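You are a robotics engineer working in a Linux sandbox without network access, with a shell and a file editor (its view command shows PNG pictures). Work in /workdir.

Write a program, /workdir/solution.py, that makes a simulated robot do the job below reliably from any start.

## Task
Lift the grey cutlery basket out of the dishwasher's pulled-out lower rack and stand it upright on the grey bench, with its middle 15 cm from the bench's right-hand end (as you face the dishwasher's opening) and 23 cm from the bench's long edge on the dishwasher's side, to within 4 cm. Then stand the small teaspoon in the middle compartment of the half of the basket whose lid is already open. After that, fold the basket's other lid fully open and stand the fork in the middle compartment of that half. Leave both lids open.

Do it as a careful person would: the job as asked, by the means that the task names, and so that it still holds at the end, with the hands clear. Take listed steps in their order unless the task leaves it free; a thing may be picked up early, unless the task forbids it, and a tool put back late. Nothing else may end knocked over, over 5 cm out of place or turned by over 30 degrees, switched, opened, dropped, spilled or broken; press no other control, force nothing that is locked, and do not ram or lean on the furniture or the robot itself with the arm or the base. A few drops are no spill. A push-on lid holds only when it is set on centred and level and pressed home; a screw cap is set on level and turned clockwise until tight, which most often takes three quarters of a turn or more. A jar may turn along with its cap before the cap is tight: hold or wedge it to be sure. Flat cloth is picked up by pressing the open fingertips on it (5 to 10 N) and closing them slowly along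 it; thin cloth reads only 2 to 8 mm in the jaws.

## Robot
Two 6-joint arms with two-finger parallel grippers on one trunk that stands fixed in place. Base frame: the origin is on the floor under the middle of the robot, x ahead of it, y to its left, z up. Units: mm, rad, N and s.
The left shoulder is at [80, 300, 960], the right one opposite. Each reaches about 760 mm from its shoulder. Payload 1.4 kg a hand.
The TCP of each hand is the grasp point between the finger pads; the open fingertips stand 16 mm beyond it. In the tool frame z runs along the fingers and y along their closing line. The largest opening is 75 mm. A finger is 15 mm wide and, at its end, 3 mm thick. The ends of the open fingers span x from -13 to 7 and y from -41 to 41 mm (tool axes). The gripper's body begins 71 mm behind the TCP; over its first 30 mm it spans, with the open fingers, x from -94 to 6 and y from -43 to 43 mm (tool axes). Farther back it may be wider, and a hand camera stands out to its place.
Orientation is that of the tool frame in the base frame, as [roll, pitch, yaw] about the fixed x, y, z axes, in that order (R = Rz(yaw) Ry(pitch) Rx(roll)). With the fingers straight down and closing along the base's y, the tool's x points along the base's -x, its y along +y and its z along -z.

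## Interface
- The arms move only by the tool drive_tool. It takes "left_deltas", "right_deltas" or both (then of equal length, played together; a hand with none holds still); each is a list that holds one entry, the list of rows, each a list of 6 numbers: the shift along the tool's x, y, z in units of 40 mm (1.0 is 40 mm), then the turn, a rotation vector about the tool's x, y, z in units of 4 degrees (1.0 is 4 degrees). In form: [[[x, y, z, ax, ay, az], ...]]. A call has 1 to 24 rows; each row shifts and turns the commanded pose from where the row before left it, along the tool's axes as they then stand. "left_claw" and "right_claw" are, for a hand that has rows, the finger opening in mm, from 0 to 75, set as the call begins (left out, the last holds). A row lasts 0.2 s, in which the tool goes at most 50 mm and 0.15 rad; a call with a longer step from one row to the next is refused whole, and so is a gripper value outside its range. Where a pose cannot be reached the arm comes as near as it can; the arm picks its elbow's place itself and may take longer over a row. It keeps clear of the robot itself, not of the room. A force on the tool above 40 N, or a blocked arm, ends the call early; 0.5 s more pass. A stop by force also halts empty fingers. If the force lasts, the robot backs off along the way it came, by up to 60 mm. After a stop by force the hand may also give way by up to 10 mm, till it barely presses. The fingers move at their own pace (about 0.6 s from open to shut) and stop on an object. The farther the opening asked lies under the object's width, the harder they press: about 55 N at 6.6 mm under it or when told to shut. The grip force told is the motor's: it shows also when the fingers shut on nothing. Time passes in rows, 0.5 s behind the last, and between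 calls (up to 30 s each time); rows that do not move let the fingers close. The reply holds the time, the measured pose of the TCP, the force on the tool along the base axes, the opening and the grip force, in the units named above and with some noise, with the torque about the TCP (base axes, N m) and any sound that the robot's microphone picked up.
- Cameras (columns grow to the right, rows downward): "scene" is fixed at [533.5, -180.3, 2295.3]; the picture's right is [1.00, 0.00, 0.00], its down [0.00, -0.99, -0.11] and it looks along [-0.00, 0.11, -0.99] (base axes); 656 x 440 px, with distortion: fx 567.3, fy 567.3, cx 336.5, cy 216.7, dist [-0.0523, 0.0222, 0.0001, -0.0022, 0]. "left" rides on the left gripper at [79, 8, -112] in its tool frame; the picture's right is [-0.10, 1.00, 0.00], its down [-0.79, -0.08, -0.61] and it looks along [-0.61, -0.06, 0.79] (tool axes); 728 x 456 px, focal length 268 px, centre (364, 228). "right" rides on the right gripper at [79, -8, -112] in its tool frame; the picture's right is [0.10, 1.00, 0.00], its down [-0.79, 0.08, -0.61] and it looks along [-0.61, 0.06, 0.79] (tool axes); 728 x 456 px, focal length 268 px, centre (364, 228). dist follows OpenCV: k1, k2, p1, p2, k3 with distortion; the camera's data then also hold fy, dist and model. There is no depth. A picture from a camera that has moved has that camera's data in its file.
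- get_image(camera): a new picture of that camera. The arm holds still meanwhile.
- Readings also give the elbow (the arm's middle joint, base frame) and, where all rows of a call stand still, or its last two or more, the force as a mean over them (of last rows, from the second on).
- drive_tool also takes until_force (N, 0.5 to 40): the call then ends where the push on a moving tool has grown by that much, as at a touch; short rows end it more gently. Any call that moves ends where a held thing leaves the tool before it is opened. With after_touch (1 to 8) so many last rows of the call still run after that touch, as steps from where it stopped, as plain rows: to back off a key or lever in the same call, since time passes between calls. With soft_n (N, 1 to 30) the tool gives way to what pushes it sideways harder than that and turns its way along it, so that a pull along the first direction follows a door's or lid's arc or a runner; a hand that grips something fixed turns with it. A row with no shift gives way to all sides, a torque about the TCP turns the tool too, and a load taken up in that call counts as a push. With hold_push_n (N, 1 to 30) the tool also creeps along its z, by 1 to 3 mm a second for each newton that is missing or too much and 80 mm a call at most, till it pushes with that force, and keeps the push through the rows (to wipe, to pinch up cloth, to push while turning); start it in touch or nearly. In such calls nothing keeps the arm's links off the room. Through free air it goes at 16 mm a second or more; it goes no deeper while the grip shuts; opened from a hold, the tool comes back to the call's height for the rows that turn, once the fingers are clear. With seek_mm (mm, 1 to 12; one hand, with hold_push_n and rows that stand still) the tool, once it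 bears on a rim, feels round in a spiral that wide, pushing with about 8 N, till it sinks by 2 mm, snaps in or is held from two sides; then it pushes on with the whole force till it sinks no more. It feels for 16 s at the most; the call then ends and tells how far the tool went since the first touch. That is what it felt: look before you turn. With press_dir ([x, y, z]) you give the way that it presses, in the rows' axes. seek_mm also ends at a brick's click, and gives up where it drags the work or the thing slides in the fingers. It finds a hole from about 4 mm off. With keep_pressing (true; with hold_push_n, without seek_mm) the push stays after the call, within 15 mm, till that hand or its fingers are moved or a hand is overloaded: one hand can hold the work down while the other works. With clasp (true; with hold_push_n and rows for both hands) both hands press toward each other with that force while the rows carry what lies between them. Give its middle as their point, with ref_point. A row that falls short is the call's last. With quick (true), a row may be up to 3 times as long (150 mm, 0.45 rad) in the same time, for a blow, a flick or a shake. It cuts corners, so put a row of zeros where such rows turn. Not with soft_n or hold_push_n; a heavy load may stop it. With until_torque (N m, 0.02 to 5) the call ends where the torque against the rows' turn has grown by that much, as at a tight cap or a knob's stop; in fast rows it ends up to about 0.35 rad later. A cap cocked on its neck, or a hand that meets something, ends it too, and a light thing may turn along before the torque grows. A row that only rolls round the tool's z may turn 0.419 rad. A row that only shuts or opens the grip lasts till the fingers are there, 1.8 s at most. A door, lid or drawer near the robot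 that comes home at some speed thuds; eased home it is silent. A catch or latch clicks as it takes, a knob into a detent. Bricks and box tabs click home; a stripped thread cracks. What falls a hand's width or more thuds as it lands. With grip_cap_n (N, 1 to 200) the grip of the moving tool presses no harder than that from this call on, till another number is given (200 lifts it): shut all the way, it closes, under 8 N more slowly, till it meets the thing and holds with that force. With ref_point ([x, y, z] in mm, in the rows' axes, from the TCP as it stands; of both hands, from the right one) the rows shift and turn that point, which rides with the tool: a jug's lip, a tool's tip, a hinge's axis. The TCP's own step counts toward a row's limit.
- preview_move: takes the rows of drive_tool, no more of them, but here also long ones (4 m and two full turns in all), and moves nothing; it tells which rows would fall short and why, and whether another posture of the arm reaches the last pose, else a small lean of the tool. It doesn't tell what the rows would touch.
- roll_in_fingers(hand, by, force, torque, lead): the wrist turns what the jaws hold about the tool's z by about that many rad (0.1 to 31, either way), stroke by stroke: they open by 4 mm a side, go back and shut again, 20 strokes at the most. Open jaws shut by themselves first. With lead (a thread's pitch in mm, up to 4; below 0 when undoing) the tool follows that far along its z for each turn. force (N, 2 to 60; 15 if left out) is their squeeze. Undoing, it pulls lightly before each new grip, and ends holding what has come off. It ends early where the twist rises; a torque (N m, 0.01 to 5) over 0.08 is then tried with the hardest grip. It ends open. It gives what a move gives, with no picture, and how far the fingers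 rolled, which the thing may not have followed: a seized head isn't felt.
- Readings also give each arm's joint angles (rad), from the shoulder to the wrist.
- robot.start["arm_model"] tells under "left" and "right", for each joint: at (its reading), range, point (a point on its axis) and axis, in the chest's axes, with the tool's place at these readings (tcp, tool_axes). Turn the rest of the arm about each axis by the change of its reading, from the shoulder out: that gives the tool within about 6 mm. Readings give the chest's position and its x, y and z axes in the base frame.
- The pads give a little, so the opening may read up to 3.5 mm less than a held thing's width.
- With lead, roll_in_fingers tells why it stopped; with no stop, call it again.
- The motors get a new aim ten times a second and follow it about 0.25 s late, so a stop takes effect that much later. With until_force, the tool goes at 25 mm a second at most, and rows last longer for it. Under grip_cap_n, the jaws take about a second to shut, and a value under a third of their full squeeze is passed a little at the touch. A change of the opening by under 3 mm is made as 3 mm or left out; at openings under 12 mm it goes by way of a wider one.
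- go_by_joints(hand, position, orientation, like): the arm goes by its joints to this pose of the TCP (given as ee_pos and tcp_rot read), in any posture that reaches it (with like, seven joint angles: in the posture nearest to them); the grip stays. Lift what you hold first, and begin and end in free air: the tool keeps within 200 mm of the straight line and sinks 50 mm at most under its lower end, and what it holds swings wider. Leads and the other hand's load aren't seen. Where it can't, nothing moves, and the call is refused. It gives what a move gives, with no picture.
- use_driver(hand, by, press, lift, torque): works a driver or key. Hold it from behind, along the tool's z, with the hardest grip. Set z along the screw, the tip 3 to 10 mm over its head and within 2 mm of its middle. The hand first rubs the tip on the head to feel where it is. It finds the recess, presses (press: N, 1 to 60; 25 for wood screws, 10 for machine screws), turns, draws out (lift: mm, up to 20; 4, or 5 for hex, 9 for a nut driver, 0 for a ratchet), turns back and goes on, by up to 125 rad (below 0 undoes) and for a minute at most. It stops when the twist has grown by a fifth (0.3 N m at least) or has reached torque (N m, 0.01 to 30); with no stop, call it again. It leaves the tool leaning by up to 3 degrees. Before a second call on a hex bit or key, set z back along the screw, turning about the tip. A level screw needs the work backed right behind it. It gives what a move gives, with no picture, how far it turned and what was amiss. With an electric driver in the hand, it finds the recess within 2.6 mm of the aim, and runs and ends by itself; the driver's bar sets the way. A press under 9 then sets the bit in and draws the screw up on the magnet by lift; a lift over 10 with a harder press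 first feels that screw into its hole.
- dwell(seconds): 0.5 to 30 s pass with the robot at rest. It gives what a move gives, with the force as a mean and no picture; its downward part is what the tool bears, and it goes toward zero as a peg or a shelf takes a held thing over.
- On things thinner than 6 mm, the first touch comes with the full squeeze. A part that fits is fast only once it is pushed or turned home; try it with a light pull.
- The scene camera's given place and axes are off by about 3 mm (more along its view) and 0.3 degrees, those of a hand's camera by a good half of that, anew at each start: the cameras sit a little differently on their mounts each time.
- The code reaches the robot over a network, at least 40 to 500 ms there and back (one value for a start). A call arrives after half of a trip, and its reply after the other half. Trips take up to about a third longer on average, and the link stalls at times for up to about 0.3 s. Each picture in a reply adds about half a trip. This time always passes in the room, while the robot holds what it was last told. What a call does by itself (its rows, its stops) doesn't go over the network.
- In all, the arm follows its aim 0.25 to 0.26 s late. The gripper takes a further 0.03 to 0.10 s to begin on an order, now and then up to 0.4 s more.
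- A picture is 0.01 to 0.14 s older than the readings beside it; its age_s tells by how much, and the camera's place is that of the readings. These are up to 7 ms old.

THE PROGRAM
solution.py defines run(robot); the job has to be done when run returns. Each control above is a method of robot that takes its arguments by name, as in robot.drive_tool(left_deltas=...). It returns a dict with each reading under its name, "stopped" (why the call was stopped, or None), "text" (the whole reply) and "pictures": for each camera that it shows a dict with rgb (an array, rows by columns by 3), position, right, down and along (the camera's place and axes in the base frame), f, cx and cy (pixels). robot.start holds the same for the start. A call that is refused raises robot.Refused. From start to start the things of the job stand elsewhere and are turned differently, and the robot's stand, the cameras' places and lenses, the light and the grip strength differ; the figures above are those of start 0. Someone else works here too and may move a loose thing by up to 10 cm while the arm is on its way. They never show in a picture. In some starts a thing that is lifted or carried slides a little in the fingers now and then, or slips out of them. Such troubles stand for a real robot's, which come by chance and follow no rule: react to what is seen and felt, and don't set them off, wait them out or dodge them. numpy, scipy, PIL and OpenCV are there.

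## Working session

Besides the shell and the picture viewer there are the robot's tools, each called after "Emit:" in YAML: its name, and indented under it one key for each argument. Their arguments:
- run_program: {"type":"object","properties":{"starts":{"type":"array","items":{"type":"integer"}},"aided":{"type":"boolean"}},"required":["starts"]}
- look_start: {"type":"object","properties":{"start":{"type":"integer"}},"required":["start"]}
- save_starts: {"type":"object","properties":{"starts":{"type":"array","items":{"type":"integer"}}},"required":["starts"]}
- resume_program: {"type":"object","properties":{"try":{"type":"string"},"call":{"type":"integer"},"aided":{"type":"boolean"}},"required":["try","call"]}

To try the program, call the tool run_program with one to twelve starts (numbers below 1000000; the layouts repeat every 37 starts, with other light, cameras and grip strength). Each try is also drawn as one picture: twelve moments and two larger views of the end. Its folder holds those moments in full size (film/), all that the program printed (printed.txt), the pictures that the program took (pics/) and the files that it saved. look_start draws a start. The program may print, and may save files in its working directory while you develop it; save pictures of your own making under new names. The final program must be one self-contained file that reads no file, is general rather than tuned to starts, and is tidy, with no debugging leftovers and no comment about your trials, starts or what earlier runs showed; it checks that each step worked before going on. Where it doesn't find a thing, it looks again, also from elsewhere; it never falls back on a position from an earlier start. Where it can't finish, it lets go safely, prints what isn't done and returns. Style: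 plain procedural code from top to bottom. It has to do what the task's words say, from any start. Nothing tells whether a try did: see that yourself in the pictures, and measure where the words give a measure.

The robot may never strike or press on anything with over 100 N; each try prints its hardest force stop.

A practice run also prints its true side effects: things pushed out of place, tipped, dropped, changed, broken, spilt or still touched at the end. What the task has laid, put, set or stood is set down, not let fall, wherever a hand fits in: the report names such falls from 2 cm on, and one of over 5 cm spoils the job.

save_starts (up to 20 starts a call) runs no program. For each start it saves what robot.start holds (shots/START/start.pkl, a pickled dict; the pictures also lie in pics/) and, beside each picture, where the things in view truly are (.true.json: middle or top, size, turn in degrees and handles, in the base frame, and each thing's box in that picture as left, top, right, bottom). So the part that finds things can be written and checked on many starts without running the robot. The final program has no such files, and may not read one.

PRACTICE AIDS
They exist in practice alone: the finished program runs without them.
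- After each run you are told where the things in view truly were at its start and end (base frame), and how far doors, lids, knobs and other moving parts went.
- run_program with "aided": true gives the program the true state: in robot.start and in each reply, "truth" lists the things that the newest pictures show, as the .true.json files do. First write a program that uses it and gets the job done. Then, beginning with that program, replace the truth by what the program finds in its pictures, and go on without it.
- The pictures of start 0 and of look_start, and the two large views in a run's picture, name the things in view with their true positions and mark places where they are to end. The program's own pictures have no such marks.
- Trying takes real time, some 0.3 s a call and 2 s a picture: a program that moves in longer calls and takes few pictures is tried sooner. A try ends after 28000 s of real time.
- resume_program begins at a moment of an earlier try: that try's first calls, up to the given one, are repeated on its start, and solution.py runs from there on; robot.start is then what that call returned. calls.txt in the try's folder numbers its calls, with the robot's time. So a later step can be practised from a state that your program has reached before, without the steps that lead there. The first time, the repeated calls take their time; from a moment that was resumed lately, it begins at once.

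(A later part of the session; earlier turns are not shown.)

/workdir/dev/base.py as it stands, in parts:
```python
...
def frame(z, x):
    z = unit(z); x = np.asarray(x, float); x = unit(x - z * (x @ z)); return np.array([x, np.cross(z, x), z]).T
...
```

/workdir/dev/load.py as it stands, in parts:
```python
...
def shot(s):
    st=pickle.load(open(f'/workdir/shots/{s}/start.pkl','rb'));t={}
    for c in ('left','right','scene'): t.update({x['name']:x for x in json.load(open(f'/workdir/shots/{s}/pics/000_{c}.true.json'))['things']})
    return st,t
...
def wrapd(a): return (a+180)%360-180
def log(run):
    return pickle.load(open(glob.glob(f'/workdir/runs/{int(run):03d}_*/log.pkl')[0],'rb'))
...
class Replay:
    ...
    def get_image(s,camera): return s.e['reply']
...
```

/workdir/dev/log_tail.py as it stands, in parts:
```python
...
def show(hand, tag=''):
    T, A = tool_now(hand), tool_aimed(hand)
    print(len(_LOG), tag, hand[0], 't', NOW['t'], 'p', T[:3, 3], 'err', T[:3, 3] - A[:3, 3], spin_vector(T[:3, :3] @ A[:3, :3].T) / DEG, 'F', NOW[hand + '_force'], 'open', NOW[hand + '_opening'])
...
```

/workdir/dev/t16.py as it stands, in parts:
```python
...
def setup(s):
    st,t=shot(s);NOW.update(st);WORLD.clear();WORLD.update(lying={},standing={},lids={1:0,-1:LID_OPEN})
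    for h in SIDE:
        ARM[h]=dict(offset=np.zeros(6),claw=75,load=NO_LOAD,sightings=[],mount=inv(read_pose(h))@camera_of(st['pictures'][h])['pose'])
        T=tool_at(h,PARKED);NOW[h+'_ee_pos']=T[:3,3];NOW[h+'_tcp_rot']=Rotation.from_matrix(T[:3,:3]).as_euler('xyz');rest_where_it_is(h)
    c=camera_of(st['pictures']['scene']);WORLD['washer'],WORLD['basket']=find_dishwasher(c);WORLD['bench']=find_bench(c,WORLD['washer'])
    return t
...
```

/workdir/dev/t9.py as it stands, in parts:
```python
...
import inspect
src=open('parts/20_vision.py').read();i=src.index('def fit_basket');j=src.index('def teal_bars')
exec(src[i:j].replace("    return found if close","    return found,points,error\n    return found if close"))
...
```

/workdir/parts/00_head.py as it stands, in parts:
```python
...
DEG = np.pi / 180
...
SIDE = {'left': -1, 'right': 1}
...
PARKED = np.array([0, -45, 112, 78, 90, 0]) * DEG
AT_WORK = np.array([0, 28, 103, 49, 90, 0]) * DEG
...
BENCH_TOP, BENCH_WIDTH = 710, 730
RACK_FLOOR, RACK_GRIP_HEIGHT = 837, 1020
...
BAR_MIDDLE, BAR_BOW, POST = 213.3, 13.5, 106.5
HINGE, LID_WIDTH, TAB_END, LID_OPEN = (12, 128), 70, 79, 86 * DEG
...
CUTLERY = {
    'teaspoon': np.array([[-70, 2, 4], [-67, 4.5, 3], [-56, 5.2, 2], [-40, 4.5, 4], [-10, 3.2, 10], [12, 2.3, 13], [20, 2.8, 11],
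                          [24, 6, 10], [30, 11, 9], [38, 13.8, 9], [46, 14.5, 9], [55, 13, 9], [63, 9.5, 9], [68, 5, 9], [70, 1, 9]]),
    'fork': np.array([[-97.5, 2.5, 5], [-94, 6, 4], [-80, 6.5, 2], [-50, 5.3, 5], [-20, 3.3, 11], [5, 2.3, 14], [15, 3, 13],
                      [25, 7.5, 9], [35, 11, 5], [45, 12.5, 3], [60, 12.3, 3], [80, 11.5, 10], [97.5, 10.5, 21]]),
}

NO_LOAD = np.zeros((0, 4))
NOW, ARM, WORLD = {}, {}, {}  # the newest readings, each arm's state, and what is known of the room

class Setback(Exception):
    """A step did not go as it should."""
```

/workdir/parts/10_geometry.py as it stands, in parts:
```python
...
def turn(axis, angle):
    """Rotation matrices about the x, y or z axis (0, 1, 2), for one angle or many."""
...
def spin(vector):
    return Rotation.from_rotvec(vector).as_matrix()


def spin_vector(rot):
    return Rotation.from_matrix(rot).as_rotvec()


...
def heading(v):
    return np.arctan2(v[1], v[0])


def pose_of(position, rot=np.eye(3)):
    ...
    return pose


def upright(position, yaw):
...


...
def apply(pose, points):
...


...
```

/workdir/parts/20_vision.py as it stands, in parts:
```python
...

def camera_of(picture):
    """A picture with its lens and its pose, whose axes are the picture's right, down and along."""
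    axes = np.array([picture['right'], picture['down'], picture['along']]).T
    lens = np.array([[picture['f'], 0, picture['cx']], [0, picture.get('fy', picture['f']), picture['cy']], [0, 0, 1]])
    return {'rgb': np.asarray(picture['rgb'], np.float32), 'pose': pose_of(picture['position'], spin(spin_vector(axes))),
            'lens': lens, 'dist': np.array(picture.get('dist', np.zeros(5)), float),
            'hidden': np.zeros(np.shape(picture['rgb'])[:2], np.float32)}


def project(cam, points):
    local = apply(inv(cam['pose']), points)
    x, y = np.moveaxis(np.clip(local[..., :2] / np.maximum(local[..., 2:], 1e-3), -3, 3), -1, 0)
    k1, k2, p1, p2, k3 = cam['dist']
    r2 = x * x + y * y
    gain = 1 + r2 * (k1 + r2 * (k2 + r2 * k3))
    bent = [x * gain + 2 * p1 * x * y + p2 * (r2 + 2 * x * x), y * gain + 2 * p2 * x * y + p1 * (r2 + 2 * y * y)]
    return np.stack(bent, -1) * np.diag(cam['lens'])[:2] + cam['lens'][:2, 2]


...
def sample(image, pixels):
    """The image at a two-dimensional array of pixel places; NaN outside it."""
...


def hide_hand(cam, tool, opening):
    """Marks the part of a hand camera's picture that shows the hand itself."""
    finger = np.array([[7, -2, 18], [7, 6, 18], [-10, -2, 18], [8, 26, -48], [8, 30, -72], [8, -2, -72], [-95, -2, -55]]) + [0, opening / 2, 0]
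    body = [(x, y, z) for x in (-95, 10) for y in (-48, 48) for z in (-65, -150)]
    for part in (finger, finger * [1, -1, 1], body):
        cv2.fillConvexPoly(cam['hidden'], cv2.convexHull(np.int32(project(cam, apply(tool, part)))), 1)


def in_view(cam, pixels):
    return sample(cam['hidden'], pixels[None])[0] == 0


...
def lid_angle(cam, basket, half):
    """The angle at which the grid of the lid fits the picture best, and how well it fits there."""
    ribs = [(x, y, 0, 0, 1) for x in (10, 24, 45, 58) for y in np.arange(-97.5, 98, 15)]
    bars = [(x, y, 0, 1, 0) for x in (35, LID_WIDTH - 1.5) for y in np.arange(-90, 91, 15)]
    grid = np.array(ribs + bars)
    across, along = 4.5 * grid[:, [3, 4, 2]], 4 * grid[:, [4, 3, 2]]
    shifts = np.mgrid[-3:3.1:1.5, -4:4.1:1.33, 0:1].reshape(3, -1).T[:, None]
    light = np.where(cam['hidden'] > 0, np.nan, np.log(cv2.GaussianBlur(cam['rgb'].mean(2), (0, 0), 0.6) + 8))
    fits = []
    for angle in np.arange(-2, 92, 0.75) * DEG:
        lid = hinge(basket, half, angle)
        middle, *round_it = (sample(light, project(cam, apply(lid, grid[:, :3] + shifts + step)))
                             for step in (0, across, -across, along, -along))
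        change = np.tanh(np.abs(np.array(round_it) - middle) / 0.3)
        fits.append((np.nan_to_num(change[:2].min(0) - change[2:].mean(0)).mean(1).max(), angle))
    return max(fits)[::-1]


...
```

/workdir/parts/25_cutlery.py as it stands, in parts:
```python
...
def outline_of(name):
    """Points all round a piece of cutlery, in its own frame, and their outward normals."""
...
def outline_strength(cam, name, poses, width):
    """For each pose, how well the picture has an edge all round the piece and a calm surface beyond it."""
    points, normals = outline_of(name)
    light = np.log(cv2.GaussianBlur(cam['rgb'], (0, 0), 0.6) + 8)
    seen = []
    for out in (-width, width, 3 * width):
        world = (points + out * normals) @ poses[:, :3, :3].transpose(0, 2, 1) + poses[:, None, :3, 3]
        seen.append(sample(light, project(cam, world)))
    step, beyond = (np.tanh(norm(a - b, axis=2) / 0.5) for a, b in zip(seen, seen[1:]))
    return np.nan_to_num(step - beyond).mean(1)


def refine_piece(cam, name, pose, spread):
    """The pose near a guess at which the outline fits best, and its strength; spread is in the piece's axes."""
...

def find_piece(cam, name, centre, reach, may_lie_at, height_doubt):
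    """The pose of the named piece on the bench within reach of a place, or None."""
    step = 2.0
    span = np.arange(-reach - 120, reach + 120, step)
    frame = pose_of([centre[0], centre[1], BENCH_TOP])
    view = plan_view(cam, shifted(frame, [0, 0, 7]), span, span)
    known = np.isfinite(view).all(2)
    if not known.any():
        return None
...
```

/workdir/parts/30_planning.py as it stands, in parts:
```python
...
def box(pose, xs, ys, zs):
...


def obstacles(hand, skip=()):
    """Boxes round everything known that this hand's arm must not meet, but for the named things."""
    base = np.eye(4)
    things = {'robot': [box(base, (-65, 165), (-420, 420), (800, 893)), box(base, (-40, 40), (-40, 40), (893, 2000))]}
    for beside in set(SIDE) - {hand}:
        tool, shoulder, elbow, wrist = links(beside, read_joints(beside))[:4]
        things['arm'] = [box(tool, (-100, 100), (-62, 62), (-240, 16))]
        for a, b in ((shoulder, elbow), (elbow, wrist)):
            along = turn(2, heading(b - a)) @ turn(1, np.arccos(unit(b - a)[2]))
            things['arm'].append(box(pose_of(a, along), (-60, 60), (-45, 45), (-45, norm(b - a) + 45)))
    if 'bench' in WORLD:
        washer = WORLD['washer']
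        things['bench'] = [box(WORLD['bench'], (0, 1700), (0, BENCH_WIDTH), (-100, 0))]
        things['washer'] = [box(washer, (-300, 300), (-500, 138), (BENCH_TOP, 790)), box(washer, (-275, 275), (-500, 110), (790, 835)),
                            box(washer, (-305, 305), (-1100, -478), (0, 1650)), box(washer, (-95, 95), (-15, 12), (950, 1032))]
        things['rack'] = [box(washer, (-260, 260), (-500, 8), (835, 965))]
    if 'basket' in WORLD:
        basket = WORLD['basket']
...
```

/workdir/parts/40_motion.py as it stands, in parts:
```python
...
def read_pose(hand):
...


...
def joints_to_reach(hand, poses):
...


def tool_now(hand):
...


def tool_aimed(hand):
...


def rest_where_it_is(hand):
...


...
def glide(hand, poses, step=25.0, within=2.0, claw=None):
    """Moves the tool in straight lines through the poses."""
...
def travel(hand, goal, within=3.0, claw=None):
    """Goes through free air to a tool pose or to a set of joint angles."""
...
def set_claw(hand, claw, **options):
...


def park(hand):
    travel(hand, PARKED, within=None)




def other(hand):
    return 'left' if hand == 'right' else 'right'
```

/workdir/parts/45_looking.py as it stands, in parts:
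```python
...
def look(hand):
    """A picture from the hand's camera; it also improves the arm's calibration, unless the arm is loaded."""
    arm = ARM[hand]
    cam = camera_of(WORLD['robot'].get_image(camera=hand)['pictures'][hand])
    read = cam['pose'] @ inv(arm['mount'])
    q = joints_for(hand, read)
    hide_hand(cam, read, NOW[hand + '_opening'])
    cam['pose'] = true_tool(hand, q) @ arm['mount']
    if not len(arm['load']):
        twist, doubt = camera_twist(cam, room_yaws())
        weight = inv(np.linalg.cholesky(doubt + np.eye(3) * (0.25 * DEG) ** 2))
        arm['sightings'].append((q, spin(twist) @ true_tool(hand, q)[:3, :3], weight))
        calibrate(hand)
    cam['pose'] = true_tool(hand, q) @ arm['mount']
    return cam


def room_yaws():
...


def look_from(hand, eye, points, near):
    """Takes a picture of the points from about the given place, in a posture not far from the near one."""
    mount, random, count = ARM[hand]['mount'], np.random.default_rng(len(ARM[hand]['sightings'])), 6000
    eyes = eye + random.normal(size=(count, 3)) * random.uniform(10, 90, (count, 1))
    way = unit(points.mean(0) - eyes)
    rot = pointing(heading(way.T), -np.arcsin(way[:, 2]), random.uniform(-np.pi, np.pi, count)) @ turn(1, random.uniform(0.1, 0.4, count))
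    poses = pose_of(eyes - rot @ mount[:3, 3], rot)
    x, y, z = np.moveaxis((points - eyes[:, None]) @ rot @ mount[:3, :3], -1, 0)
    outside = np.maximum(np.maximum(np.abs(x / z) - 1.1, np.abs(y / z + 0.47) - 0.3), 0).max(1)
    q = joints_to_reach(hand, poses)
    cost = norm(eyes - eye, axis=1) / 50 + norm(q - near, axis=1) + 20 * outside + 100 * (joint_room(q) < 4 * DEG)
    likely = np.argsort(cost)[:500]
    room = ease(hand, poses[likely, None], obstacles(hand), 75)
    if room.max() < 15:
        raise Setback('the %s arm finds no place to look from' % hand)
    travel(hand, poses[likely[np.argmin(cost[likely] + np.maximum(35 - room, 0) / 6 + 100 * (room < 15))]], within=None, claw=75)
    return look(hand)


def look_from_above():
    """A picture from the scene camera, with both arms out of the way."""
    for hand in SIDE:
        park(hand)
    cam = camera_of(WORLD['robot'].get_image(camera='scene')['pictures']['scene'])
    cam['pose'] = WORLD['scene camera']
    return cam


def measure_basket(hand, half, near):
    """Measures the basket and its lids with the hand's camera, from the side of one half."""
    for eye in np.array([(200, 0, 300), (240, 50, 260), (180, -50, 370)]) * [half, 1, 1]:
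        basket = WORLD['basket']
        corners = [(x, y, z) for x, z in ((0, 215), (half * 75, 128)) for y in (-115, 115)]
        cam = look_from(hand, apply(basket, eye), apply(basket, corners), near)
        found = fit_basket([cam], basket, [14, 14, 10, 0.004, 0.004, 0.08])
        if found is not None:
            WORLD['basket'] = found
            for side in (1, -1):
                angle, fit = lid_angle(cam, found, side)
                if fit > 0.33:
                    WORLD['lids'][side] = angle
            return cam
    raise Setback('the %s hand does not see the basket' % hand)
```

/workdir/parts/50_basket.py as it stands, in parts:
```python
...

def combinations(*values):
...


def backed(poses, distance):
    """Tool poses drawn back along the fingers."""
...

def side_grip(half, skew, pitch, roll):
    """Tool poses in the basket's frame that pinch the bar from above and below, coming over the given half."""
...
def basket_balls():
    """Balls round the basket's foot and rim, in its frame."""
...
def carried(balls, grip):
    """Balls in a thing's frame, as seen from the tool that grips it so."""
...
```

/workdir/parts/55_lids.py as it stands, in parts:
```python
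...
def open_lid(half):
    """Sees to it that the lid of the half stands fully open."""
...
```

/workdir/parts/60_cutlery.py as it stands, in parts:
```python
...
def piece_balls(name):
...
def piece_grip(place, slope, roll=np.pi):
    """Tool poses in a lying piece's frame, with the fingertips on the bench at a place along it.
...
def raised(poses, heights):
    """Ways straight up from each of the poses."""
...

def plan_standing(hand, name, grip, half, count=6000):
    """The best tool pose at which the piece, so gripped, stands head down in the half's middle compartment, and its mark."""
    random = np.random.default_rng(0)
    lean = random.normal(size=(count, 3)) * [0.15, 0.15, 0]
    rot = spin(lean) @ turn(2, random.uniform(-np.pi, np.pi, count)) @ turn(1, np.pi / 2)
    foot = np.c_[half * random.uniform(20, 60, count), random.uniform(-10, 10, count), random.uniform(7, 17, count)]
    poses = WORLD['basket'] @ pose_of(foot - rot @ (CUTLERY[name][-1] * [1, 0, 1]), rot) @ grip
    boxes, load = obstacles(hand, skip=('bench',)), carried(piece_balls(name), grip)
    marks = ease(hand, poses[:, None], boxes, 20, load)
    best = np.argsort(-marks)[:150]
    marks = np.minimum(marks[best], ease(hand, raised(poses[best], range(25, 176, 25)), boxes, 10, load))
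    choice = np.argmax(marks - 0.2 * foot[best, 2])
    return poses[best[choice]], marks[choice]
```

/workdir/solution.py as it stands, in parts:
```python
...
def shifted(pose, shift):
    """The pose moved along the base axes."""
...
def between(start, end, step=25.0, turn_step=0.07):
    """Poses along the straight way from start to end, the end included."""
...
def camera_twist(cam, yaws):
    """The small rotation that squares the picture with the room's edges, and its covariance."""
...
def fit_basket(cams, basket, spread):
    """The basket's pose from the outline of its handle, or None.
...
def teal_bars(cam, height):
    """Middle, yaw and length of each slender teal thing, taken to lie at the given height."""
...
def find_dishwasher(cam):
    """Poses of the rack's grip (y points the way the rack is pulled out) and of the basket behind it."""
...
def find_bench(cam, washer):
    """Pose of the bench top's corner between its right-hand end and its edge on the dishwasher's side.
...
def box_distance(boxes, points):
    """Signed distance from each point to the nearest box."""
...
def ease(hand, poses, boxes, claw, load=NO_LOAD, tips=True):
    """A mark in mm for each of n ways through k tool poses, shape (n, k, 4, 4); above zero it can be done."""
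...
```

```bash
cd /workdir && python3 - <<'E'
p='parts/30_planning.py';s=open(p).read()
s=s.replace("things['arm'] = [","things['arm', beside] = [").replace("things['arm'].append","things['arm', beside].append")
open(p,'w').write(s)
p='parts/25_cutlery.py';s=open(p).read()
s=s.replace("""    light = np.log(cv2.GaussianBlur(cam['rgb'], (0, 0), 0.6) + 8)
""","""    light = cam['light']
""").replace("    light = cam['light']\n","").replace("sample(light,","sample(cam['light'],")
s=s[:s.index("def find_piece")]+'''def bare_bench(cam, places):
    """Whether each place is on the bench top and not hidden from the camera by the robot, the dishwasher or the basket."""
    eye, local = cam['pose'][:3, 3], apply(inv(WORLD['bench']), places)[..., :2]
    bare = ((local > 2) & (local < [1600, BENCH_WIDTH - 2])).all(-1)
    inverses, sizes = obstacles(cam['name'], skip=('bench', 'basket', 'handle', *CUTLERY))
    body, size = box(WORLD['basket'], (-90, 90), (-120, 120), (0, 135))
    for inverse, size in zip([*inverses, inv(body)], [*sizes, size]):
        start, way = apply(inverse, eye), (places[::3, ::3] - eye) @ inverse[:3, :3].T + 1e-6
        enter, leave = np.sort([(-size - start) / way, (size - start) / way], 0)
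        passes = np.maximum(enter.max(-1), 0) > np.minimum(leave.min(-1), 1)
        bare &= np.kron(passes, np.ones((3, 3), bool))[:len(places), :len(places)]
    return bare


def find_cutlery(cam, centre, reach, height_doubt):
    """(merit, name, pose) of what looks like a fork or a teaspoon within reach of a place, the likeliest first."""
    step = 2.0
    span = np.arange(-reach - 120, reach + 120, step)
    places = np.stack([*np.meshgrid(span + centre[0], span + centre[1]), np.full((len(span), len(span)), BENCH_TOP)], -1)
    view = sample(cam['light'], project(cam, places + [0, 0, 7]))
    known = np.isfinite(view).all(2) & bare_bench(cam, places)
    if not known.any():
        return []
    view[~known] = np.median(view[known], 0)
    ground = cv2.medianBlur(np.uint8(view * 45), 25) / 45
    odd = np.float32(np.tanh(norm(view - ground, axis=2) / 0.35) * known)
    allowed = known & (norm(places[..., :2] - centre[:2], axis=2) < reach)
    finds = []
    for name in CUTLERY:
        matches, tried = [], []
        for yaw in np.arange(0, 360, 4) * DEG:
            body = np.zeros((115, 115), np.uint8)
            cv2.fillPoly(body, [np.int32(((outline_of(name)[0] @ turn(2, yaw).T)[:, :2] / step + 57) * 16)], 1, shift=4)
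            ring = cv2.dilate(body, np.ones((11, 11))) - cv2.dilate(body, np.ones((3, 3)))
            score = cv2.filter2D(odd, -1, np.float32(body / body.sum() - 1.5 * ring / ring.sum())) * allowed
            matches.append((score.max(), places.reshape(-1, 3)[score.argmax()], yaw))
        for score, place, yaw in sorted(matches, key=lambda match: -match[0]):
            if len(tried) < 4 and score > 0.1 and all(norm(place - p) > 40 or np.cos(yaw - y) < 0.9 for p, y in tried):
                tried.append((place, yaw))
                pose, strength = refine_piece(cam, name, upright(place, yaw), [6, 2, height_doubt, 1e-3, 1e-3, 0.04])
                finds.append((strength, name, pose))
    distinct = []
    for find in sorted(finds, key=lambda find: -find[0]):
        if all((np.abs(apply(inv(pose), find[2][:3, 3])[:2]) > [90, 20]).any() for _, _, pose in distinct):
            distinct.append(find)
    return distinct
'''
open(p,'w').write(s)
p='parts/20_vision.py';s=open(p).read()
i=s.index("def camera_of");j=s.index("def project")
s=s[:i]+'''def camera_of(reply, name):
    """A picture with its lens and its pose, whose axes are the picture's right, down and along.

    Its light is the logarithm of its colours, and NaN where the hand hides the room.
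    """
    picture = reply['pictures'][name]
    rgb, axes = np.asarray(picture['rgb'], np.float32), np.array([picture['right'], picture['down'], picture['along']]).T
    lens = np.array([[picture['f'], 0, picture['cx']], [0, picture.get('fy', picture['f']), picture['cy']], [0, 0, 1]])
    return {'name': name, 'rgb': rgb, 'light': np.log(cv2.GaussianBlur(rgb, (0, 0), 0.6) + 8), 'lens': lens,
            'dist': np.array(picture.get('dist', np.zeros(5)), float), 'pose': pose_of(picture['position'], spin(spin_vector(axes)))}


'''+s[j:]
s=s.replace("""        cv2.fillConvexPoly(cam['hidden'], cv2.convexHull(np.int32(project(cam, apply(tool, part)))), 1)""","""        cv2.fillConvexPoly(cam['light'], cv2.convexHull(np.int32(project(cam, apply(tool, part)))), (np.nan,) * 3)""")
s=s.replace("""sample(cam['hidden'], pixels[None])[0] == 0""","""np.isfinite(sample(cam['light'], pixels[None])[0, :, 0])""")
s=s.replace("""    light = np.where(cam['hidden'] > 0, np.nan, np.log(cv2.GaussianBlur(cam['rgb'].mean(2), (0, 0), 0.6) + 8))
""","""    light = cam['light'].mean(2)
""")
open(p,'w').write(s)
p='parts/45_looking.py';s=open(p).read()
s=s.replace("camera_of(WORLD['robot'].get_image(camera=hand)['pictures'][hand])","camera_of(WORLD['robot'].get_image(camera=hand), hand)").replace("camera_of(WORLD['robot'].get_image(camera='scene')['pictures']['scene'])","camera_of(WORLD['robot'].get_image(camera='scene'), 'scene')")
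open(p,'w').write(s)
import re,glob
for p in ('dev/load.py','dev/t16.py','dev/t2.py','dev/t5.py'):
    s=open(p).read()
    s=re.sub(r"camera_of\(([a-z]+(?:\['reply'\])?)\['pictures'\]\[('?\w+'?)\]\)",r"camera_of(\1,\2)",s);open(p,'w').write(s)
E
cat > dev/t19.py <<'E'
from t16 import *
ims=[]
for s in range(37):
    t=setup(s);st,_=shot(s);NOW.update(st);c=camera_of(st,'scene');t0=time.time();o=[]
    F=find_cutlery(c,apply(WORLD['bench'],[250,480,0]),380,.1)
    for m,n,P in F[:4]:
        d=[k for k in CUTLERY if k in t and norm(P[:2,3]-t[k]['centre'][:2])<50]
        o.append(f"{n[0]} {m:.2f} "+(f"={d[0][0]} {norm(P[:2,3]-t[d[0]]['centre'][:2]):.0f} {wrapd(heading(P[:,0])/DEG-t[d[0]]['yaw']):.0f}" if d else str(P[:2,3].round())))
    print(s,' | '.join(o),round(time.time()-t0,1))
E
python3 dev/t19.py
```

```text
0 f 0.40 =f 4 0 | f 0.35 [489.  49.] | f 0.35 [ 431. -181.] | t 0.18 [502. 378.] 3.4
1 t 0.43 =t 10 1 | f 0.33 =f 8 1 | f 0.19 [ 416. -167.] | t 0.19 [463.  18.] 3.4
2 t 0.50 =t 7 0 | t 0.28 [554. 307.] | f 0.26 [649. 323.] | f 0.20 [475.   4.] 3.4
3 f 0.16 [510.  99.] | f 0.12 [ 432. -154.] | t 0.10 [455. -64.] 3.4
4 t 0.27 =f 11 -1 | f 0.21 [ 438. -121.] | t 0.20 [483.  30.] 3.6
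5 t 0.46 =t 16 -0 | t 0.29 =f 18 4 | f 0.17 [497.  31.] | t 0.11 [ 438. -163.] 3.5
6 t 0.47 =t 14 -1 | t 0.16 [504.  51.] | t 0.15 [ 430. -184.] 3.4
7 f 0.41 =f 10 0 | t 0.24 [192. 114.] | f 0.19 [ 435. -121.] | t 0.18 [467.   3.] 3.4
8 t 0.62 =t 8 0 | f 0.42 =f 7 -1 | t 0.17 [483.  45.] | t 0.15 [446. -92.] 3.3
9 t 0.42 [476.  26.] | f 0.31 [441. -98.] | t 0.27 [571. 433.] | t 0.25 [ 417. -186.] 3.3
10 t 0.49 =t 10 -0 | f 0.19 [ 438. -141.] | f 0.16 [483.  26.] 3.3
11 t 0.59 =t 8 0 | t 0.40 [484. -35.] | f 0.35 =f 10 1 | f 0.35 [ 461. -126.] 3.3
12 t 0.54 =t 3 1 | f 0.35 =f 3 0 | f 0.26 [ 500. -121.] 3.2
13 t 0.49 =t 8 -0 | f 0.40 =f 3 -0 | t 0.31 [190. 177.] | f 0.26 [ 432. -203.] 3.3
14 t 0.44 =t 6 1 | f 0.28 [458. -64.] | f 0.23 [ 431. -167.] | t 0.20 [633. 435.] 3.2
15 t 0.51 =f 10 -0 | t 0.36 =t 10 -2 | f 0.20 [ 441. -135.] | f 0.17 [490.  22.] 3.1
16 t 0.67 =t 8 -0 | f 0.47 =f 4 -1 | t 0.15 [ 509. -109.] | f 0.14 [ 491. -202.] 3.2
17 t 0.21 [506.  67.] | t 0.20 [188. 279.] | f 0.17 [ 433. -162.] 3.3
18 t 0.47 =t 5 -0 | t 0.29 [ 450. -179.] | f 0.20 [484. -32.] 3.2
19 f 0.38 [ 440. -183.] | f 0.23 [508.  69.] | t 0.22 [624. 426.] 3.1
20 t 0.62 =t 4 0 | f 0.46 [481.  23.] | t 0.29 [443. -72.] | t 0.21 [ 415. -177.] 3.1
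21 t 0.45 =t 5 -0 | t 0.22 [448. -41.] | f 0.18 [ 409. -190.] 3.2
22 t 0.24 =f 12 1 | f 0.23 [ 331. -395.] | t 0.19 [ 239. -450.] 3.1
23 t 0.44 =t 7 1 | f 0.20 [ 360. -364.] | f 0.17 [ 258. -422.] 3.1
24 t 0.24 [468.  -7.] | f 0.17 [ 422. -181.] | t 0.15 [507.  96.] 3.2
25 f 0.34 =f 10 0 | f 0.15 [ 434. -138.] | t 0.12 [459. -49.] 3.2
26 t 0.44 =t 14 3 | f 0.28 [592. 437.] | t 0.25 [468. -36.] | f 0.23 [ 429. -186.] 3.2
27 t 0.53 =t 7 1 | f 0.29 [550.  40.] | f 0.29 =f 7 1 | t 0.23 [ 508. -118.] 2.9
28 t 0.60 =t 6 -0 | f 0.48 =f 6 0 | f 0.18 [368. 319.] | f 0.17 [ 446. -134.] 2.5
29 t 0.52 =t 3 -2 | f 0.26 [462. -11.] | f 0.24 [ 428. -162.] 2.6
30 t 0.64 =t 8 -0 | f 0.25 [683. 449.] | t 0.24 [498.  48.] | f 0.17 [ 428. -162.] 2.6
31 t 0.54 =t 4 -1 | t 0.38 [481.  33.] | t 0.22 [179. 264.] | f 0.21 [ 441. -102.] 2.5
32 t 0.53 =t 6 1 | f 0.28 =f 8 1 | t 0.27 [ 442. -117.] | t 0.21 [ 414. -222.] 2.5
33 f 0.29 [506.  26.] | t 0.18 [688. 445.] | f 0.16 [ 445. -154.] | f 0.11 [618. 383.] 2.7
34 f 0.26 [418. 239.] | f 0.19 [471.  11.] | f 0.19 [ 429. -152.] | t 0.18 [668. 450.] 2.6
35 t 0.56 =t 9 -1 | f 0.37 [482.  14.] | f 0.30 =f 8 0 | f 0.20 [ 420. -170.] 2.6
36 t 0.46 =t 15 1 | t 0.37 [488.  12.] | f 0.22 [457. -87.] | f 0.21 [ 419. -200.] 2.6
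```

```bash
cd /workdir && python3 - <<'E'
p='parts/25_cutlery.py';s=open(p).read()
s=s.replace('''    """For each pose, how well the picture has an edge all round the piece and a calm surface beyond it."""''','''    """For each pose, how well the picture has an edge along both sides of the piece and a calm surface beyond."""''')
s=s.replace("""    return np.nan_to_num(step - beyond).mean(1)
""","""    left, right = (np.nan_to_num(step - beyond)[:, side * points[:, 1] > 0].mean(1) for side in (1, -1))
    return (left + right) / 2 - 0.35 * np.abs(left - right)
""")
s=s.replace("finds.append((strength, name, pose))","finds.append((strength * (1.15 if name == 'fork' else 1), name, pose))")
s=s.replace("""        start, way = apply(inverse, eye), (places""","""        size, start, way = size + 8, apply(inverse, eye), (places""")
open(p,'w').write(s)

p='parts/45_looking.py';s=open(p).read()
s=s.replace("""    room = ease(hand, poses[likely, None], obstacles(hand), 75)
""","""    room = ease(hand, poses[likely, None], obstacles(hand), ARM[hand]['claw'], ARM[hand]['load'])
""").replace(", within=None, claw=75)\n    return look",", within=None)\n    return look")
i=s.index("def measure_basket")
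s=s[:i]+'''def survey():
    """Finds the dishwasher, the bench and the basket, and squares the scene camera with them."""
    for _ in range(3):
        cam = look_from_above()
        for squared in (False, True):
            found = find_dishwasher(cam)
            bench = find_bench(cam, found[0]) if found else None
            if bench is None:
                break
            WORLD.update(washer=found[0], basket=found[1], bench=bench)
            if squared:
                return
            cam['pose'][:3, :3] = spin(camera_twist(cam, room_yaws())[0]) @ cam['pose'][:3, :3]
    raise Setback('the dishwasher, the basket or the bench is not in sight')


def find_basket():
    """Finds the basket from above, in the rack or on the bench."""
    for _ in range(3):
        cam = look_from_above()
        bars = [(abs(length - 226), middle, yaw) for foot in (BENCH_TOP, RACK_FLOOR)
                for middle, yaw, length in teal_bars(cam, foot + BAR_MIDDLE)]
        for misfit, middle, yaw in sorted(bars, key=lambda bar: bar[0]):
            across = yaw + np.pi / 2 * np.sign(turn(2, yaw)[:, 1] @ WORLD['basket'][:3, 0])
            basket = fit_basket([cam], upright(middle - [0, 0, BAR_MIDDLE], across), [10, 10, 1, 0.01, 0.01, 0.1])
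            if misfit < 25 and basket is not None:
                WORLD['basket'] = upright(basket[:3, 3], heading(basket[:, 0]))
                return
    raise Setback('the basket is not to be seen standing anywhere')


def note_basket(cam):
    """Takes the basket's pose and its lids' angles from a hand's picture; tells whether it showed them."""
    found = fit_basket([cam], WORLD['basket'], [14, 14, 10, 0.004, 0.004, 0.08])
    if found is not None:
        WORLD['basket'] = found
        for half in (1, -1):
            angle, fit = lid_angle(cam, found, half)
            if fit > 0.33:
                WORLD['lids'][half] = angle
    return found is not None


def measure_basket(hand, half, near):
    """Measures the basket and its lids with the hand's camera, from the side of one half."""
    corners = [(x, y, z) for x, z in ((0, 215), (half * 75, 128)) for y in (-115, 115)]
    for eye in np.array([(200, 0, 300), (240, 50, 260), (180, -50, 370)]) * [half, 1, 1]:
        if note_basket(look_from(hand, apply(WORLD['basket'], eye), apply(WORLD['basket'], corners), near)):
            return
        find_basket()
    raise Setback('the %s hand does not see the basket' % hand)


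def find_piece(name):
    """Finds the piece on the bench: first from above, then from nearby with a hand's camera."""
    WORLD['lying'].pop(name, None)
    finds = find_cutlery(look_from_above(), np.array([330, 0]), 520, 0.1)
    places = [pose[:3, 3] for merit, kind, pose in sorted(finds, key=lambda find: -find[0] - 0.2 * (find[1] == name)) if merit > 0.12]
    places = places[:3] + list(apply(WORLD['bench'], [(x, y, 0) for y in (450, 620, 80) for x in (130, 350)]))
    for place in places:
        hand = 'left' if place[1] > -60 else 'right'
        park(other(hand))
        square = place + np.array([(-90, 0, 0), (90, 0, 0), (0, -90, 0), (0, 90, 0)])
        try:
            cam = look_from(hand, place + [0, 0, 300], square, AT_WORK)
        except Setback:
            continue
        seen = {kind: pose for merit, kind, pose in find_cutlery(cam, place, 200, 6)[::-1] if merit > 0.25}
        WORLD['lying'].update({kind: pose for kind, pose in seen.items() if kind not in WORLD['standing']})
        if name in seen:
            return
    raise Setback('the %s is not to be seen on the bench' % name)
'''
s=s.replace("""    cam['pose'] = WORLD['scene camera']
""","""    cam['pose'] = WORLD.setdefault('scene camera', cam['pose'])
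""")
open(p,'w').write(s)

p='parts/40_motion.py';s=open(p).read()
s=s.replace('''def park(hand):
    travel(hand, PARKED, within=None)
''','''def park(hand):
    if np.abs(ARM[hand]['aim'] - PARKED).max() > 0.02:
        travel(hand, PARKED, within=None)


def sink_to_touch(hand, most):
    """Lowers the hand till it no longer follows its aim."""
    for _ in range(int(most / 4)):
        glide(hand, shifted(tool_aimed(hand), [0, 0, -4]), within=None)
        if tool_now(hand)[2, 3] - tool_aimed(hand)[2, 3] > 4.5:
            return
    raise Setback('the %s hand meets nothing below it' % hand)


def check_grip(hand, least, most):
    if not least < NOW[hand + '_opening'] < most:
        raise Setback('the %s hand does not hold what it should: it is %.1f mm open' % (hand, NOW[hand + '_opening']))


def let_go(hand, claw):
    """Opens the hand where it is."""
    rest_where_it_is(hand)
    ARM[hand].update(load=NO_LOAD, holds=None)
    set_claw(hand, claw)
''')
open(p,'w').write(s)
E
cat >> parts/50_basket.py <<'E'


def basket_goal():
    return apply(WORLD['bench'], [150, 230, 0])


def around_basket(hand, *more):
    return obstacles(hand, skip=('basket', 'handle', ('lid', 1), ('lid', -1), *more))


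def stands_near(place):
    """For each way the basket may face, its roomiest pose near the place, and that room."""
    yaws = heading(WORLD['washer'][:, 0]) + np.arange(0, 360, 10) * DEG
    yaw, dx, dy = combinations(yaws, np.arange(-30, 31, 5), np.arange(-30, 31, 5))
    stands, balls = upright(place + np.c_[dx, dy, 0 * dx], yaw), basket_balls()
    gaps = box_distance(around_basket(None, 'bench'), balls[:, :3] @ stands[:, :3, :3].transpose(0, 2, 1) + stands[:, None, :3, 3])
    room = np.minimum(gaps.min(1) - 5, 1.2 * (40 - np.hypot(dx, dy))).reshape(len(yaws), -1)
    return stands.reshape(len(yaws), -1, 4, 4)[range(len(yaws)), room.argmax(1)], room.max(1)


def plan_basket_move(hand, half):
    """The tool's poses, in the basket's frame, at taking and at leaving it, and where the basket is to stand."""
    stands, room = stands_near(basket_goal())
    stand, skew, pitch, roll = combinations(range(len(stands)), np.arange(-20, 21, 5) * DEG, np.arange(0, 9, 2) * DEG, [np.pi / 2, -np.pi / 2])
    take, leave = side_grip(half, skew, 0, roll), side_grip(half, skew, pitch, roll)
    marks = np.minimum(room[stand], 30)
    for poses in (WORLD['basket'] @ take, stands[stand] @ leave):
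        ways = np.stack([backed(poses, 45), poses, shifted(poses, [0, 0, 170])], 1)
        marks = np.minimum(marks, ease(hand, ways, around_basket(hand), 50))
    best = np.argmax(marks - 40 * pitch - 5 * np.abs(skew))
    if marks[best] < 3:
        raise Setback('the basket cannot be brought to its place')
    return take[best], leave[best], stands[stand[best]]


def level_way(hand, start, end, count=400):
    """Poses that carry a level load from start to end on the roomiest of many bows."""
    random, straight = np.random.default_rng(0), between(start, end, 30, 0.1)
    swell = np.sin(np.linspace(0, np.pi, len(straight) + 1)[1:])[:, None]
    bows = random.normal(size=(count, 1, 4)) * [70, 70, 30, 0.4] * np.linspace(0, 1.5, count)[:, None, None] * swell
    ways = pose_of(straight[:, :3, 3] + bows[..., :3], turn(2, bows[..., 3]) @ straight[:, :3, :3])
    marks = ease(hand, ways[:, 1::2], around_basket(hand), ARM[hand]['claw'], ARM[hand]['load'])
    if marks.max() < 5:
        raise Setback('there is no room to carry the basket')
    return ways[np.argmax(np.minimum(marks, 35) - np.linspace(0, 8, count))]


def carry_basket(hand):
    """Takes the basket by its handle and stands it at its goal."""
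    half = min(WORLD['lids'], key=WORLD['lids'].get)
    take, leave, stand = plan_basket_move(hand, half)
    measure_basket(hand, half, joints_to_reach(hand, WORLD['basket'] @ take))
    travel(hand, backed(WORLD['basket'] @ take, 60), claw=55)
    if not note_basket(look(hand)):
        raise Setback('the basket is not where it was')
    glide(hand, backed(WORLD['basket'] @ take, 25), within=1.5)
    glide(hand, WORLD['basket'] @ take, step=10, within=1.5)
    set_claw(hand, 0)
    check_grip(hand, 8, 18)
    ARM[hand].update(load=carried(basket_balls(), take), holds='basket')
    unloaded = ARM[hand]['bias']
    glide(hand, shifted(tool_aimed(hand), [0, 0, 30]), step=10, within=5)
    glide(hand, shifted(tool_aimed(hand), [0, 0, RACK_FLOOR + 175 - WORLD['basket'][2, 3] - 30]), step=15, within=5)
    check_grip(hand, 8, 18)
    pose = stand @ leave
    pose = shifted(pose, stand[:3, 3] - (pose @ inv(take))[:3, 3])
    glide(hand, level_way(hand, tool_aimed(hand), shifted(pose, [0, 0, 270])), step=20, within=None)
    glide(hand, shifted(pose, [0, 0, 200]), step=20, within=3)
    check_grip(hand, 8, 18)
    cam = camera_of(WORLD['robot'].get_image(camera='scene'), 'scene')
    cam['pose'] = WORLD['scene camera']
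    held = tool_now(hand) @ inv(take)
    seen = fit_basket([cam], held, [15, 15, 2, 0.01, 0.01, 0.1])
    miss = (apply(held, [0, 0, BAR_MIDDLE]) - apply(seen, [0, 0, BAR_MIDDLE])) * [1, 1, 0] if seen is not None else 0
    print('held miss', miss)
    glide(hand, shifted(pose, miss + np.array([0, 0, 200])), within=None)
    glide(hand, shifted(pose, miss + np.array([0, 0, 35])), step=20, within=3)
    show(hand, 'low')
    load_bias = ARM[hand]['bias']
    for part in np.linspace(0, 1, 6)[1:]:
        ARM[hand]['bias'] = load_bias + part * (unloaded - load_bias)
        glide(hand, shifted(tool_aimed(hand), [0, 0, -5]), within=None)
        show(hand, 'down')
    glide(hand, shifted(stand @ leave, miss + np.array([0, 0, 5])), step=6, within=None)
    show(hand, 'flat')
    sink_to_touch(hand, 40)
    show(hand, 'touch')
    let_go(hand, 45)
    show(hand, 'let go')
    WORLD['basket'] = stand
    glide(hand, backed(tool_aimed(hand), 45), step=12, within=None)


def move_basket():
    for _ in range(5):
        if WORLD['basket'][2, 3] < BENCH_TOP + 40 and norm((WORLD['basket'][:3, 3] - basket_goal())[:2]) < 34:
            return
        carry_basket('right')
        find_basket()
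    raise Setback('the basket does not stand at its place')
E
cat >> parts/60_cutlery.py <<'E'


def pick_marks(hand, name, places, grips):
    """Marks for taking or laying the piece at each place with each grip."""
    poses = (places[:, None] @ grips).reshape(-1, 4, 4)
    return ease(hand, raised(poses, (0, 45, 90)), obstacles(hand, skip=('bench', name)), 50).reshape(len(places), -1)


def end_grips(name):
    """Grips near the handle's end, from which the piece can be lowered into the basket."""
    return piece_grip(CUTLERY[name][0, 0] + END_GRIP[name], np.array([58, 62, 66]) * DEG)


def middle_grips():
    slope, roll = combinations(np.arange(60, 121, 10) * DEG, [0, np.pi])
    return piece_grip(-28, slope, roll)


def pick_up(hand, name, grip):
    """Takes the piece from the bench, and tells how it sits in the hand: the tool's pose in the piece's frame."""
    park(other(hand))
    for _ in range(4):
        lying = WORLD['lying'][name]
        travel(hand, shifted(lying @ grip, [0, 0, 70]), claw=75)
        finds = [pose for merit, kind, pose in find_cutlery(look(hand), lying[:3, 3], 130, 6) if kind == name and merit > 0.2]
        if not finds:
            raise Setback('the %s is not where it was' % name)
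        WORLD['lying'][name] = finds[0]
        print(name, 'seen', finds[0][:3, 3], heading(finds[0][:, 0]) / DEG)
        if norm(finds[0][:2] - lying[:2]) < 25 and finds[0][:3, 0] @ lying[:3, 0] > 0.97:
            break
    lying = WORLD['lying'][name]
    glide(hand, shifted(lying @ grip, [0, 0, 45]), within=None, claw=45)
    glide(hand, shifted(lying @ grip, [0, 0, 12]), step=12, within=1.5)
    look(hand)
    sink_to_touch(hand, 40)
    show(hand, 'touch')
    set_claw(hand, 0)
    show(hand, 'shut')
    check_grip(hand, 3, 16)
    print('sits', (inv(lying) @ tool_now(hand))[:3, 3], grip[:3, 3])
    del WORLD['lying'][name]
    ARM[hand].update(load=carried(piece_balls(name), grip), holds=name)
    glide(hand, shifted(tool_aimed(hand), [0, 0, 80]), step=12)
    look(hand)
    check_grip(hand, 3, 16)
    return grip


def lay_down(hand, name, grip, place):
    travel(hand, shifted(place @ grip, [0, 0, 60]))
    glide(hand, shifted(place @ grip, [0, 0, 15]), step=12)
    check_grip(hand, 3, 16)
    sink_to_touch(hand, 48)
    let_go(hand, 40)
    WORLD['lying'][name] = place
    glide(hand, shifted(tool_aimed(hand), [0, 0, 70]), step=15, within=None)


def free_places(name):
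    """Poses in which the piece may lie on the bench with room all round it."""
    x, y, yaw = combinations(np.arange(60, 520, 40), np.arange(60, 700, 40), np.arange(0, 360, 20) * DEG)
    places = WORLD['bench'] @ upright(np.c_[x, y, 0 * x], yaw)
    points = piece_balls(name)[::6, :3] @ places[:, :3, :3].transpose(0, 2, 1) + places[:, None, :3, 3]
    local = apply(inv(WORLD['bench']), points)
    on_top = (local[..., 0].min(1) > 40) & (np.abs(local[..., 1] - BENCH_WIDTH / 2).max(1) < BENCH_WIDTH / 2 - 45)
    return places[on_top & (box_distance(obstacles(None, skip=('bench', name)), points).min(1) > 45)]


def lay_ready(name, taker):
    """Lays the piece anew, at a place and heading from which the taker can get it by its handle's end."""
    lying, places, grips = WORLD['lying'][name], free_places(name), middle_grips()
    for hand in SIDE:
        park(hand)
    ready = pick_marks(taker, name, places, end_grips(name)[1:2])[:, 0]
    places, ready = places[ready > 10], ready[ready > 10]
    options = []
    for hand in SIDE:
        marks = np.minimum(np.minimum(pick_marks(hand, name, places, grips), pick_marks(hand, name, lying[None], grips)), ready[:, None])
        worth = np.minimum(marks, 45) - 0.02 * norm(places[:, None, :3, 3] - lying[:3, 3], axis=2) - 10 * np.abs(grips[:, 0, 2])
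        place, grip = np.unravel_index(worth.argmax(), worth.shape)
        options.append((marks[place, grip], hand, places[place], grips[grip]))
    mark, hand, place, grip = max(options, key=lambda option: option[0])
    print('lay ready', name, mark, hand, place[:3, 3], heading(place[:, 0]) / DEG, grip[:3, 2])
    if mark < 3:
        raise Setback('the %s is out of reach' % name)
    lay_down(hand, name, pick_up(hand, name, grip), place)


def put_in_basket(hand, name, grip, half):
    """Lowers the held piece into the middle compartment of the half and leaves it there."""
    within_basket = inv(WORLD['basket']) @ plan_standing(hand, name, grip, half)[0]
    travel(hand, shifted(WORLD['basket'] @ within_basket, [0, 0, 175]))
    if not note_basket(look(hand)):
        raise Setback('the basket is not where it was')
    pose = WORLD['basket'] @ within_basket
    glide(hand, shifted(pose, [0, 0, 140]), step=12, within=1.2)
    glide(hand, shifted(pose, [0, 0, 70]), step=10, within=1.5)
    look(hand); show(hand, 'half way')
    glide(hand, pose, step=8, within=None)
    look(hand); show(hand, 'in')
    check_grip(hand, 3, 16)
    let_go(hand, 32)
    WORLD['standing'][name] = half
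    look(hand)
    glide(hand, backed(tool_aimed(hand), 70), step=10, within=None)
    look(hand)


def stand_piece(name, half):
    grips = end_grips(name)
    hand = max(SIDE, key=lambda hand: plan_standing(hand, name, grips[1], half)[1])
    find_piece(name)
    for _ in range(3):
        park(other(hand))
        marks = pick_marks(hand, name, WORLD['lying'][name][None], grips)[0]
        print(name, hand, 'marks', marks)
        if marks.max() > 15:
            grip = pick_up(hand, name, grips[np.argmax(np.minimum(marks, 30) + [0, 3, 0])])
            put_in_basket(hand, name, grip, half)
            return
        lay_ready(name, hand)
E
cat > parts/90_run.py <<'E'
# ---------------------------------------------------------------- the job

def run(robot):
    NOW.update(robot.start)
    WORLD.update(robot=robot, lying={}, standing={}, lids={1: 0, -1: LID_OPEN})
    for hand in SIDE:
        mount = inv(read_pose(hand)) @ camera_of(robot.start, hand)['pose']
        ARM[hand] = {'offset': np.zeros(6), 'sightings': [], 'mount': mount, 'claw': 75, 'load': NO_LOAD, 'holds': None}
        rest_where_it_is(hand)
    survey()
    for hand in SIDE:
        look(hand)
    move_basket()
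    open_lid(-1)
    stand_piece('teaspoon', -1)
    open_lid(1)
    stand_piece('fork', 1)
    look_from_above()
E
python3 - <<'E'
p='/workdir/parts/00_head.py';s=open(p).read()
s=s.replace("\nNO_LOAD =","END_GRIP = {'teaspoon': 22, 'fork': 42}\n\nNO_LOAD =");open(p,'w').write(s)
E
for f in parts/*.py; do tail -c 3 $f | xxd -p; done; cat > dev/mk.sh <<'E'
#!/bin/bash
# mk.sh [extra files]: development build
cd /workdir; python3 - "$@" <<'P'
import glob,sys
open('solution.py','w').write('\n\n\n'.join(open(f).read().strip('\n') for f in sorted(glob.glob('parts/[0-9]*.py'))+sys.argv[1:]+['dev/log_tail.py'])+'\n')
P
python3 -m py_compile solution.py
E
dev/mk.sh; python3 -m pyflakes solution.py
```

```text
bash: xxd: command not found
bash: xxd: command not found
bash: xxd: command not found
bash: xxd: command not found
bash: xxd: command not found
bash: xxd: command not found
bash: xxd: command not found
bash: xxd: command not found
bash: xxd: command not found
bash: xxd: command not found
bash: xxd: command not found
python3.13: No module named pyflakes
```

Emit:
run_program:
  starts: [21]
  aided: true

```text
start 21: the program ran to its end; ended at 23 s after 16 calls; force stops 0; side effects: basket is still touched; basket lid left is still touched; picture: runs/009_start21/film.png
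truly, at the start (base frame, mm): cutlery basket middle [696.0, -236.0, 946.0], turned 165.0 degrees; loading bench top [1000.0, 85.0, 710.0], turned -180.0 degrees; teaspoon middle [476.0, 231.0, 717.0], turned -117.0 degrees; right basket lid middle [649.0, -224.0, 965.0], turned to -0.0 degrees (shut 0.0, open 86.0); fork middle [309.0, 191.0, 721.0], turned 81.0 degrees; basket middle right well top [659.0, -226.0, 840.0], turned 165.0 degrees; steel dishwasher lower rack middle [710.0, -292.0, 880.0], slid to 525.0 (shut 0.0, open 525.0); left basket lid middle [710.0, -240.0, 1001.0], turned to 86.0 degrees (shut 0.0, open 86.0); steel dishwasher door middle [717.0, -266.0, 764.0], turned to 90.0 degrees (shut 0.0, open 90.0)
truly, at the end (base frame, mm): cutlery basket middle [697.0, -236.0, 949.0], turned 165.0 degrees; loading bench top [1000.0, 85.0, 710.0], turned -180.0 degrees; teaspoon middle [476.0, 231.0, 717.0], turned -117.0 degrees; right basket lid middle [649.0, -224.0, 966.0], turned to -0.0 degrees (shut 0.0, open 86.0); fork middle [309.0, 191.0, 721.0], turned 81.0 degrees; basket middle right well top [663.0, -227.0, 842.0], turned 165.0 degrees; left basket lid middle [710.0, -240.0, 1005.0], turned to 85.1 degrees (shut 0.0, open 86.0); steel dishwasher lower rack middle [710.0, -292.0, 880.0], slid to 525.0 (shut 0.0, open 525.0); steel dishwasher door middle [717.0, -266.0, 764.0], turned to 90.0 degrees (shut 0.0, open 90.0); steel dishwasher tablet cover middle [753.0, -22.0, 814.0], slid to 66.0 (shut 0.0, open 66.0); steel dishwasher cover release key middle [865.0, -52.0, 812.0], slid to -0.0 (shut 0.0, open 2.0)
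truly, parts that move: right basket lid turns from 0 (shut) to 86 (open) degrees: -0 at the start, -0 to -0 on the way, -0 at the end; steel dishwasher lower rack slides from 0 (shut) to 525 (open) mm: 525 at the start, 525 to 525 on the way, 525 at the end; left basket lid turns from 0 (shut) to 86 (open) degrees: 86 at the start, 85.1 to 86 on the way, 85.1 at the end; steel dishwasher door turns from 0 (shut) to 90 (open) degrees: 90 at the start, 90 to 90 on the way, 90 at the end; steel dishwasher tablet cover slides from 0 (shut) to 66 (open) mm: 66 at the start, 66 to 66 on the way, 66 at the end; steel dishwasher cover release key slides from 0 (shut) to 2 (open) mm: -0 at the start, -0 to -0 on the way, -0 at the end
Traceback (most recent call last):
  File "solution.py", line 1235, in run
    try: _run(_Spy(robot))
         ~~~~^^^^^^^^^^^^^
  File "solution.py", line 1207, in run
    move_basket()
    ~~~~~~~~~~~^^
  File "solution.py", line 995, in move_basket
    carry_basket('right')
    ~~~~~~~~~~~~^^^^^^^^^
  File "solution.py", line 956, in carry_basket
    check_grip(hand, 8, 18)
    ~~~~~~~~~~^^^^^^^^^^^^^
  File "solution.py", line 720, in check_grip
    raise Setback('the %s hand does not hold what it should: it is %.1f mm open' % (hand, NOW[hand + '_opening']))
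<run_path>.Setback: the right hand does not hold what it should: it is 23.9 mm open
```

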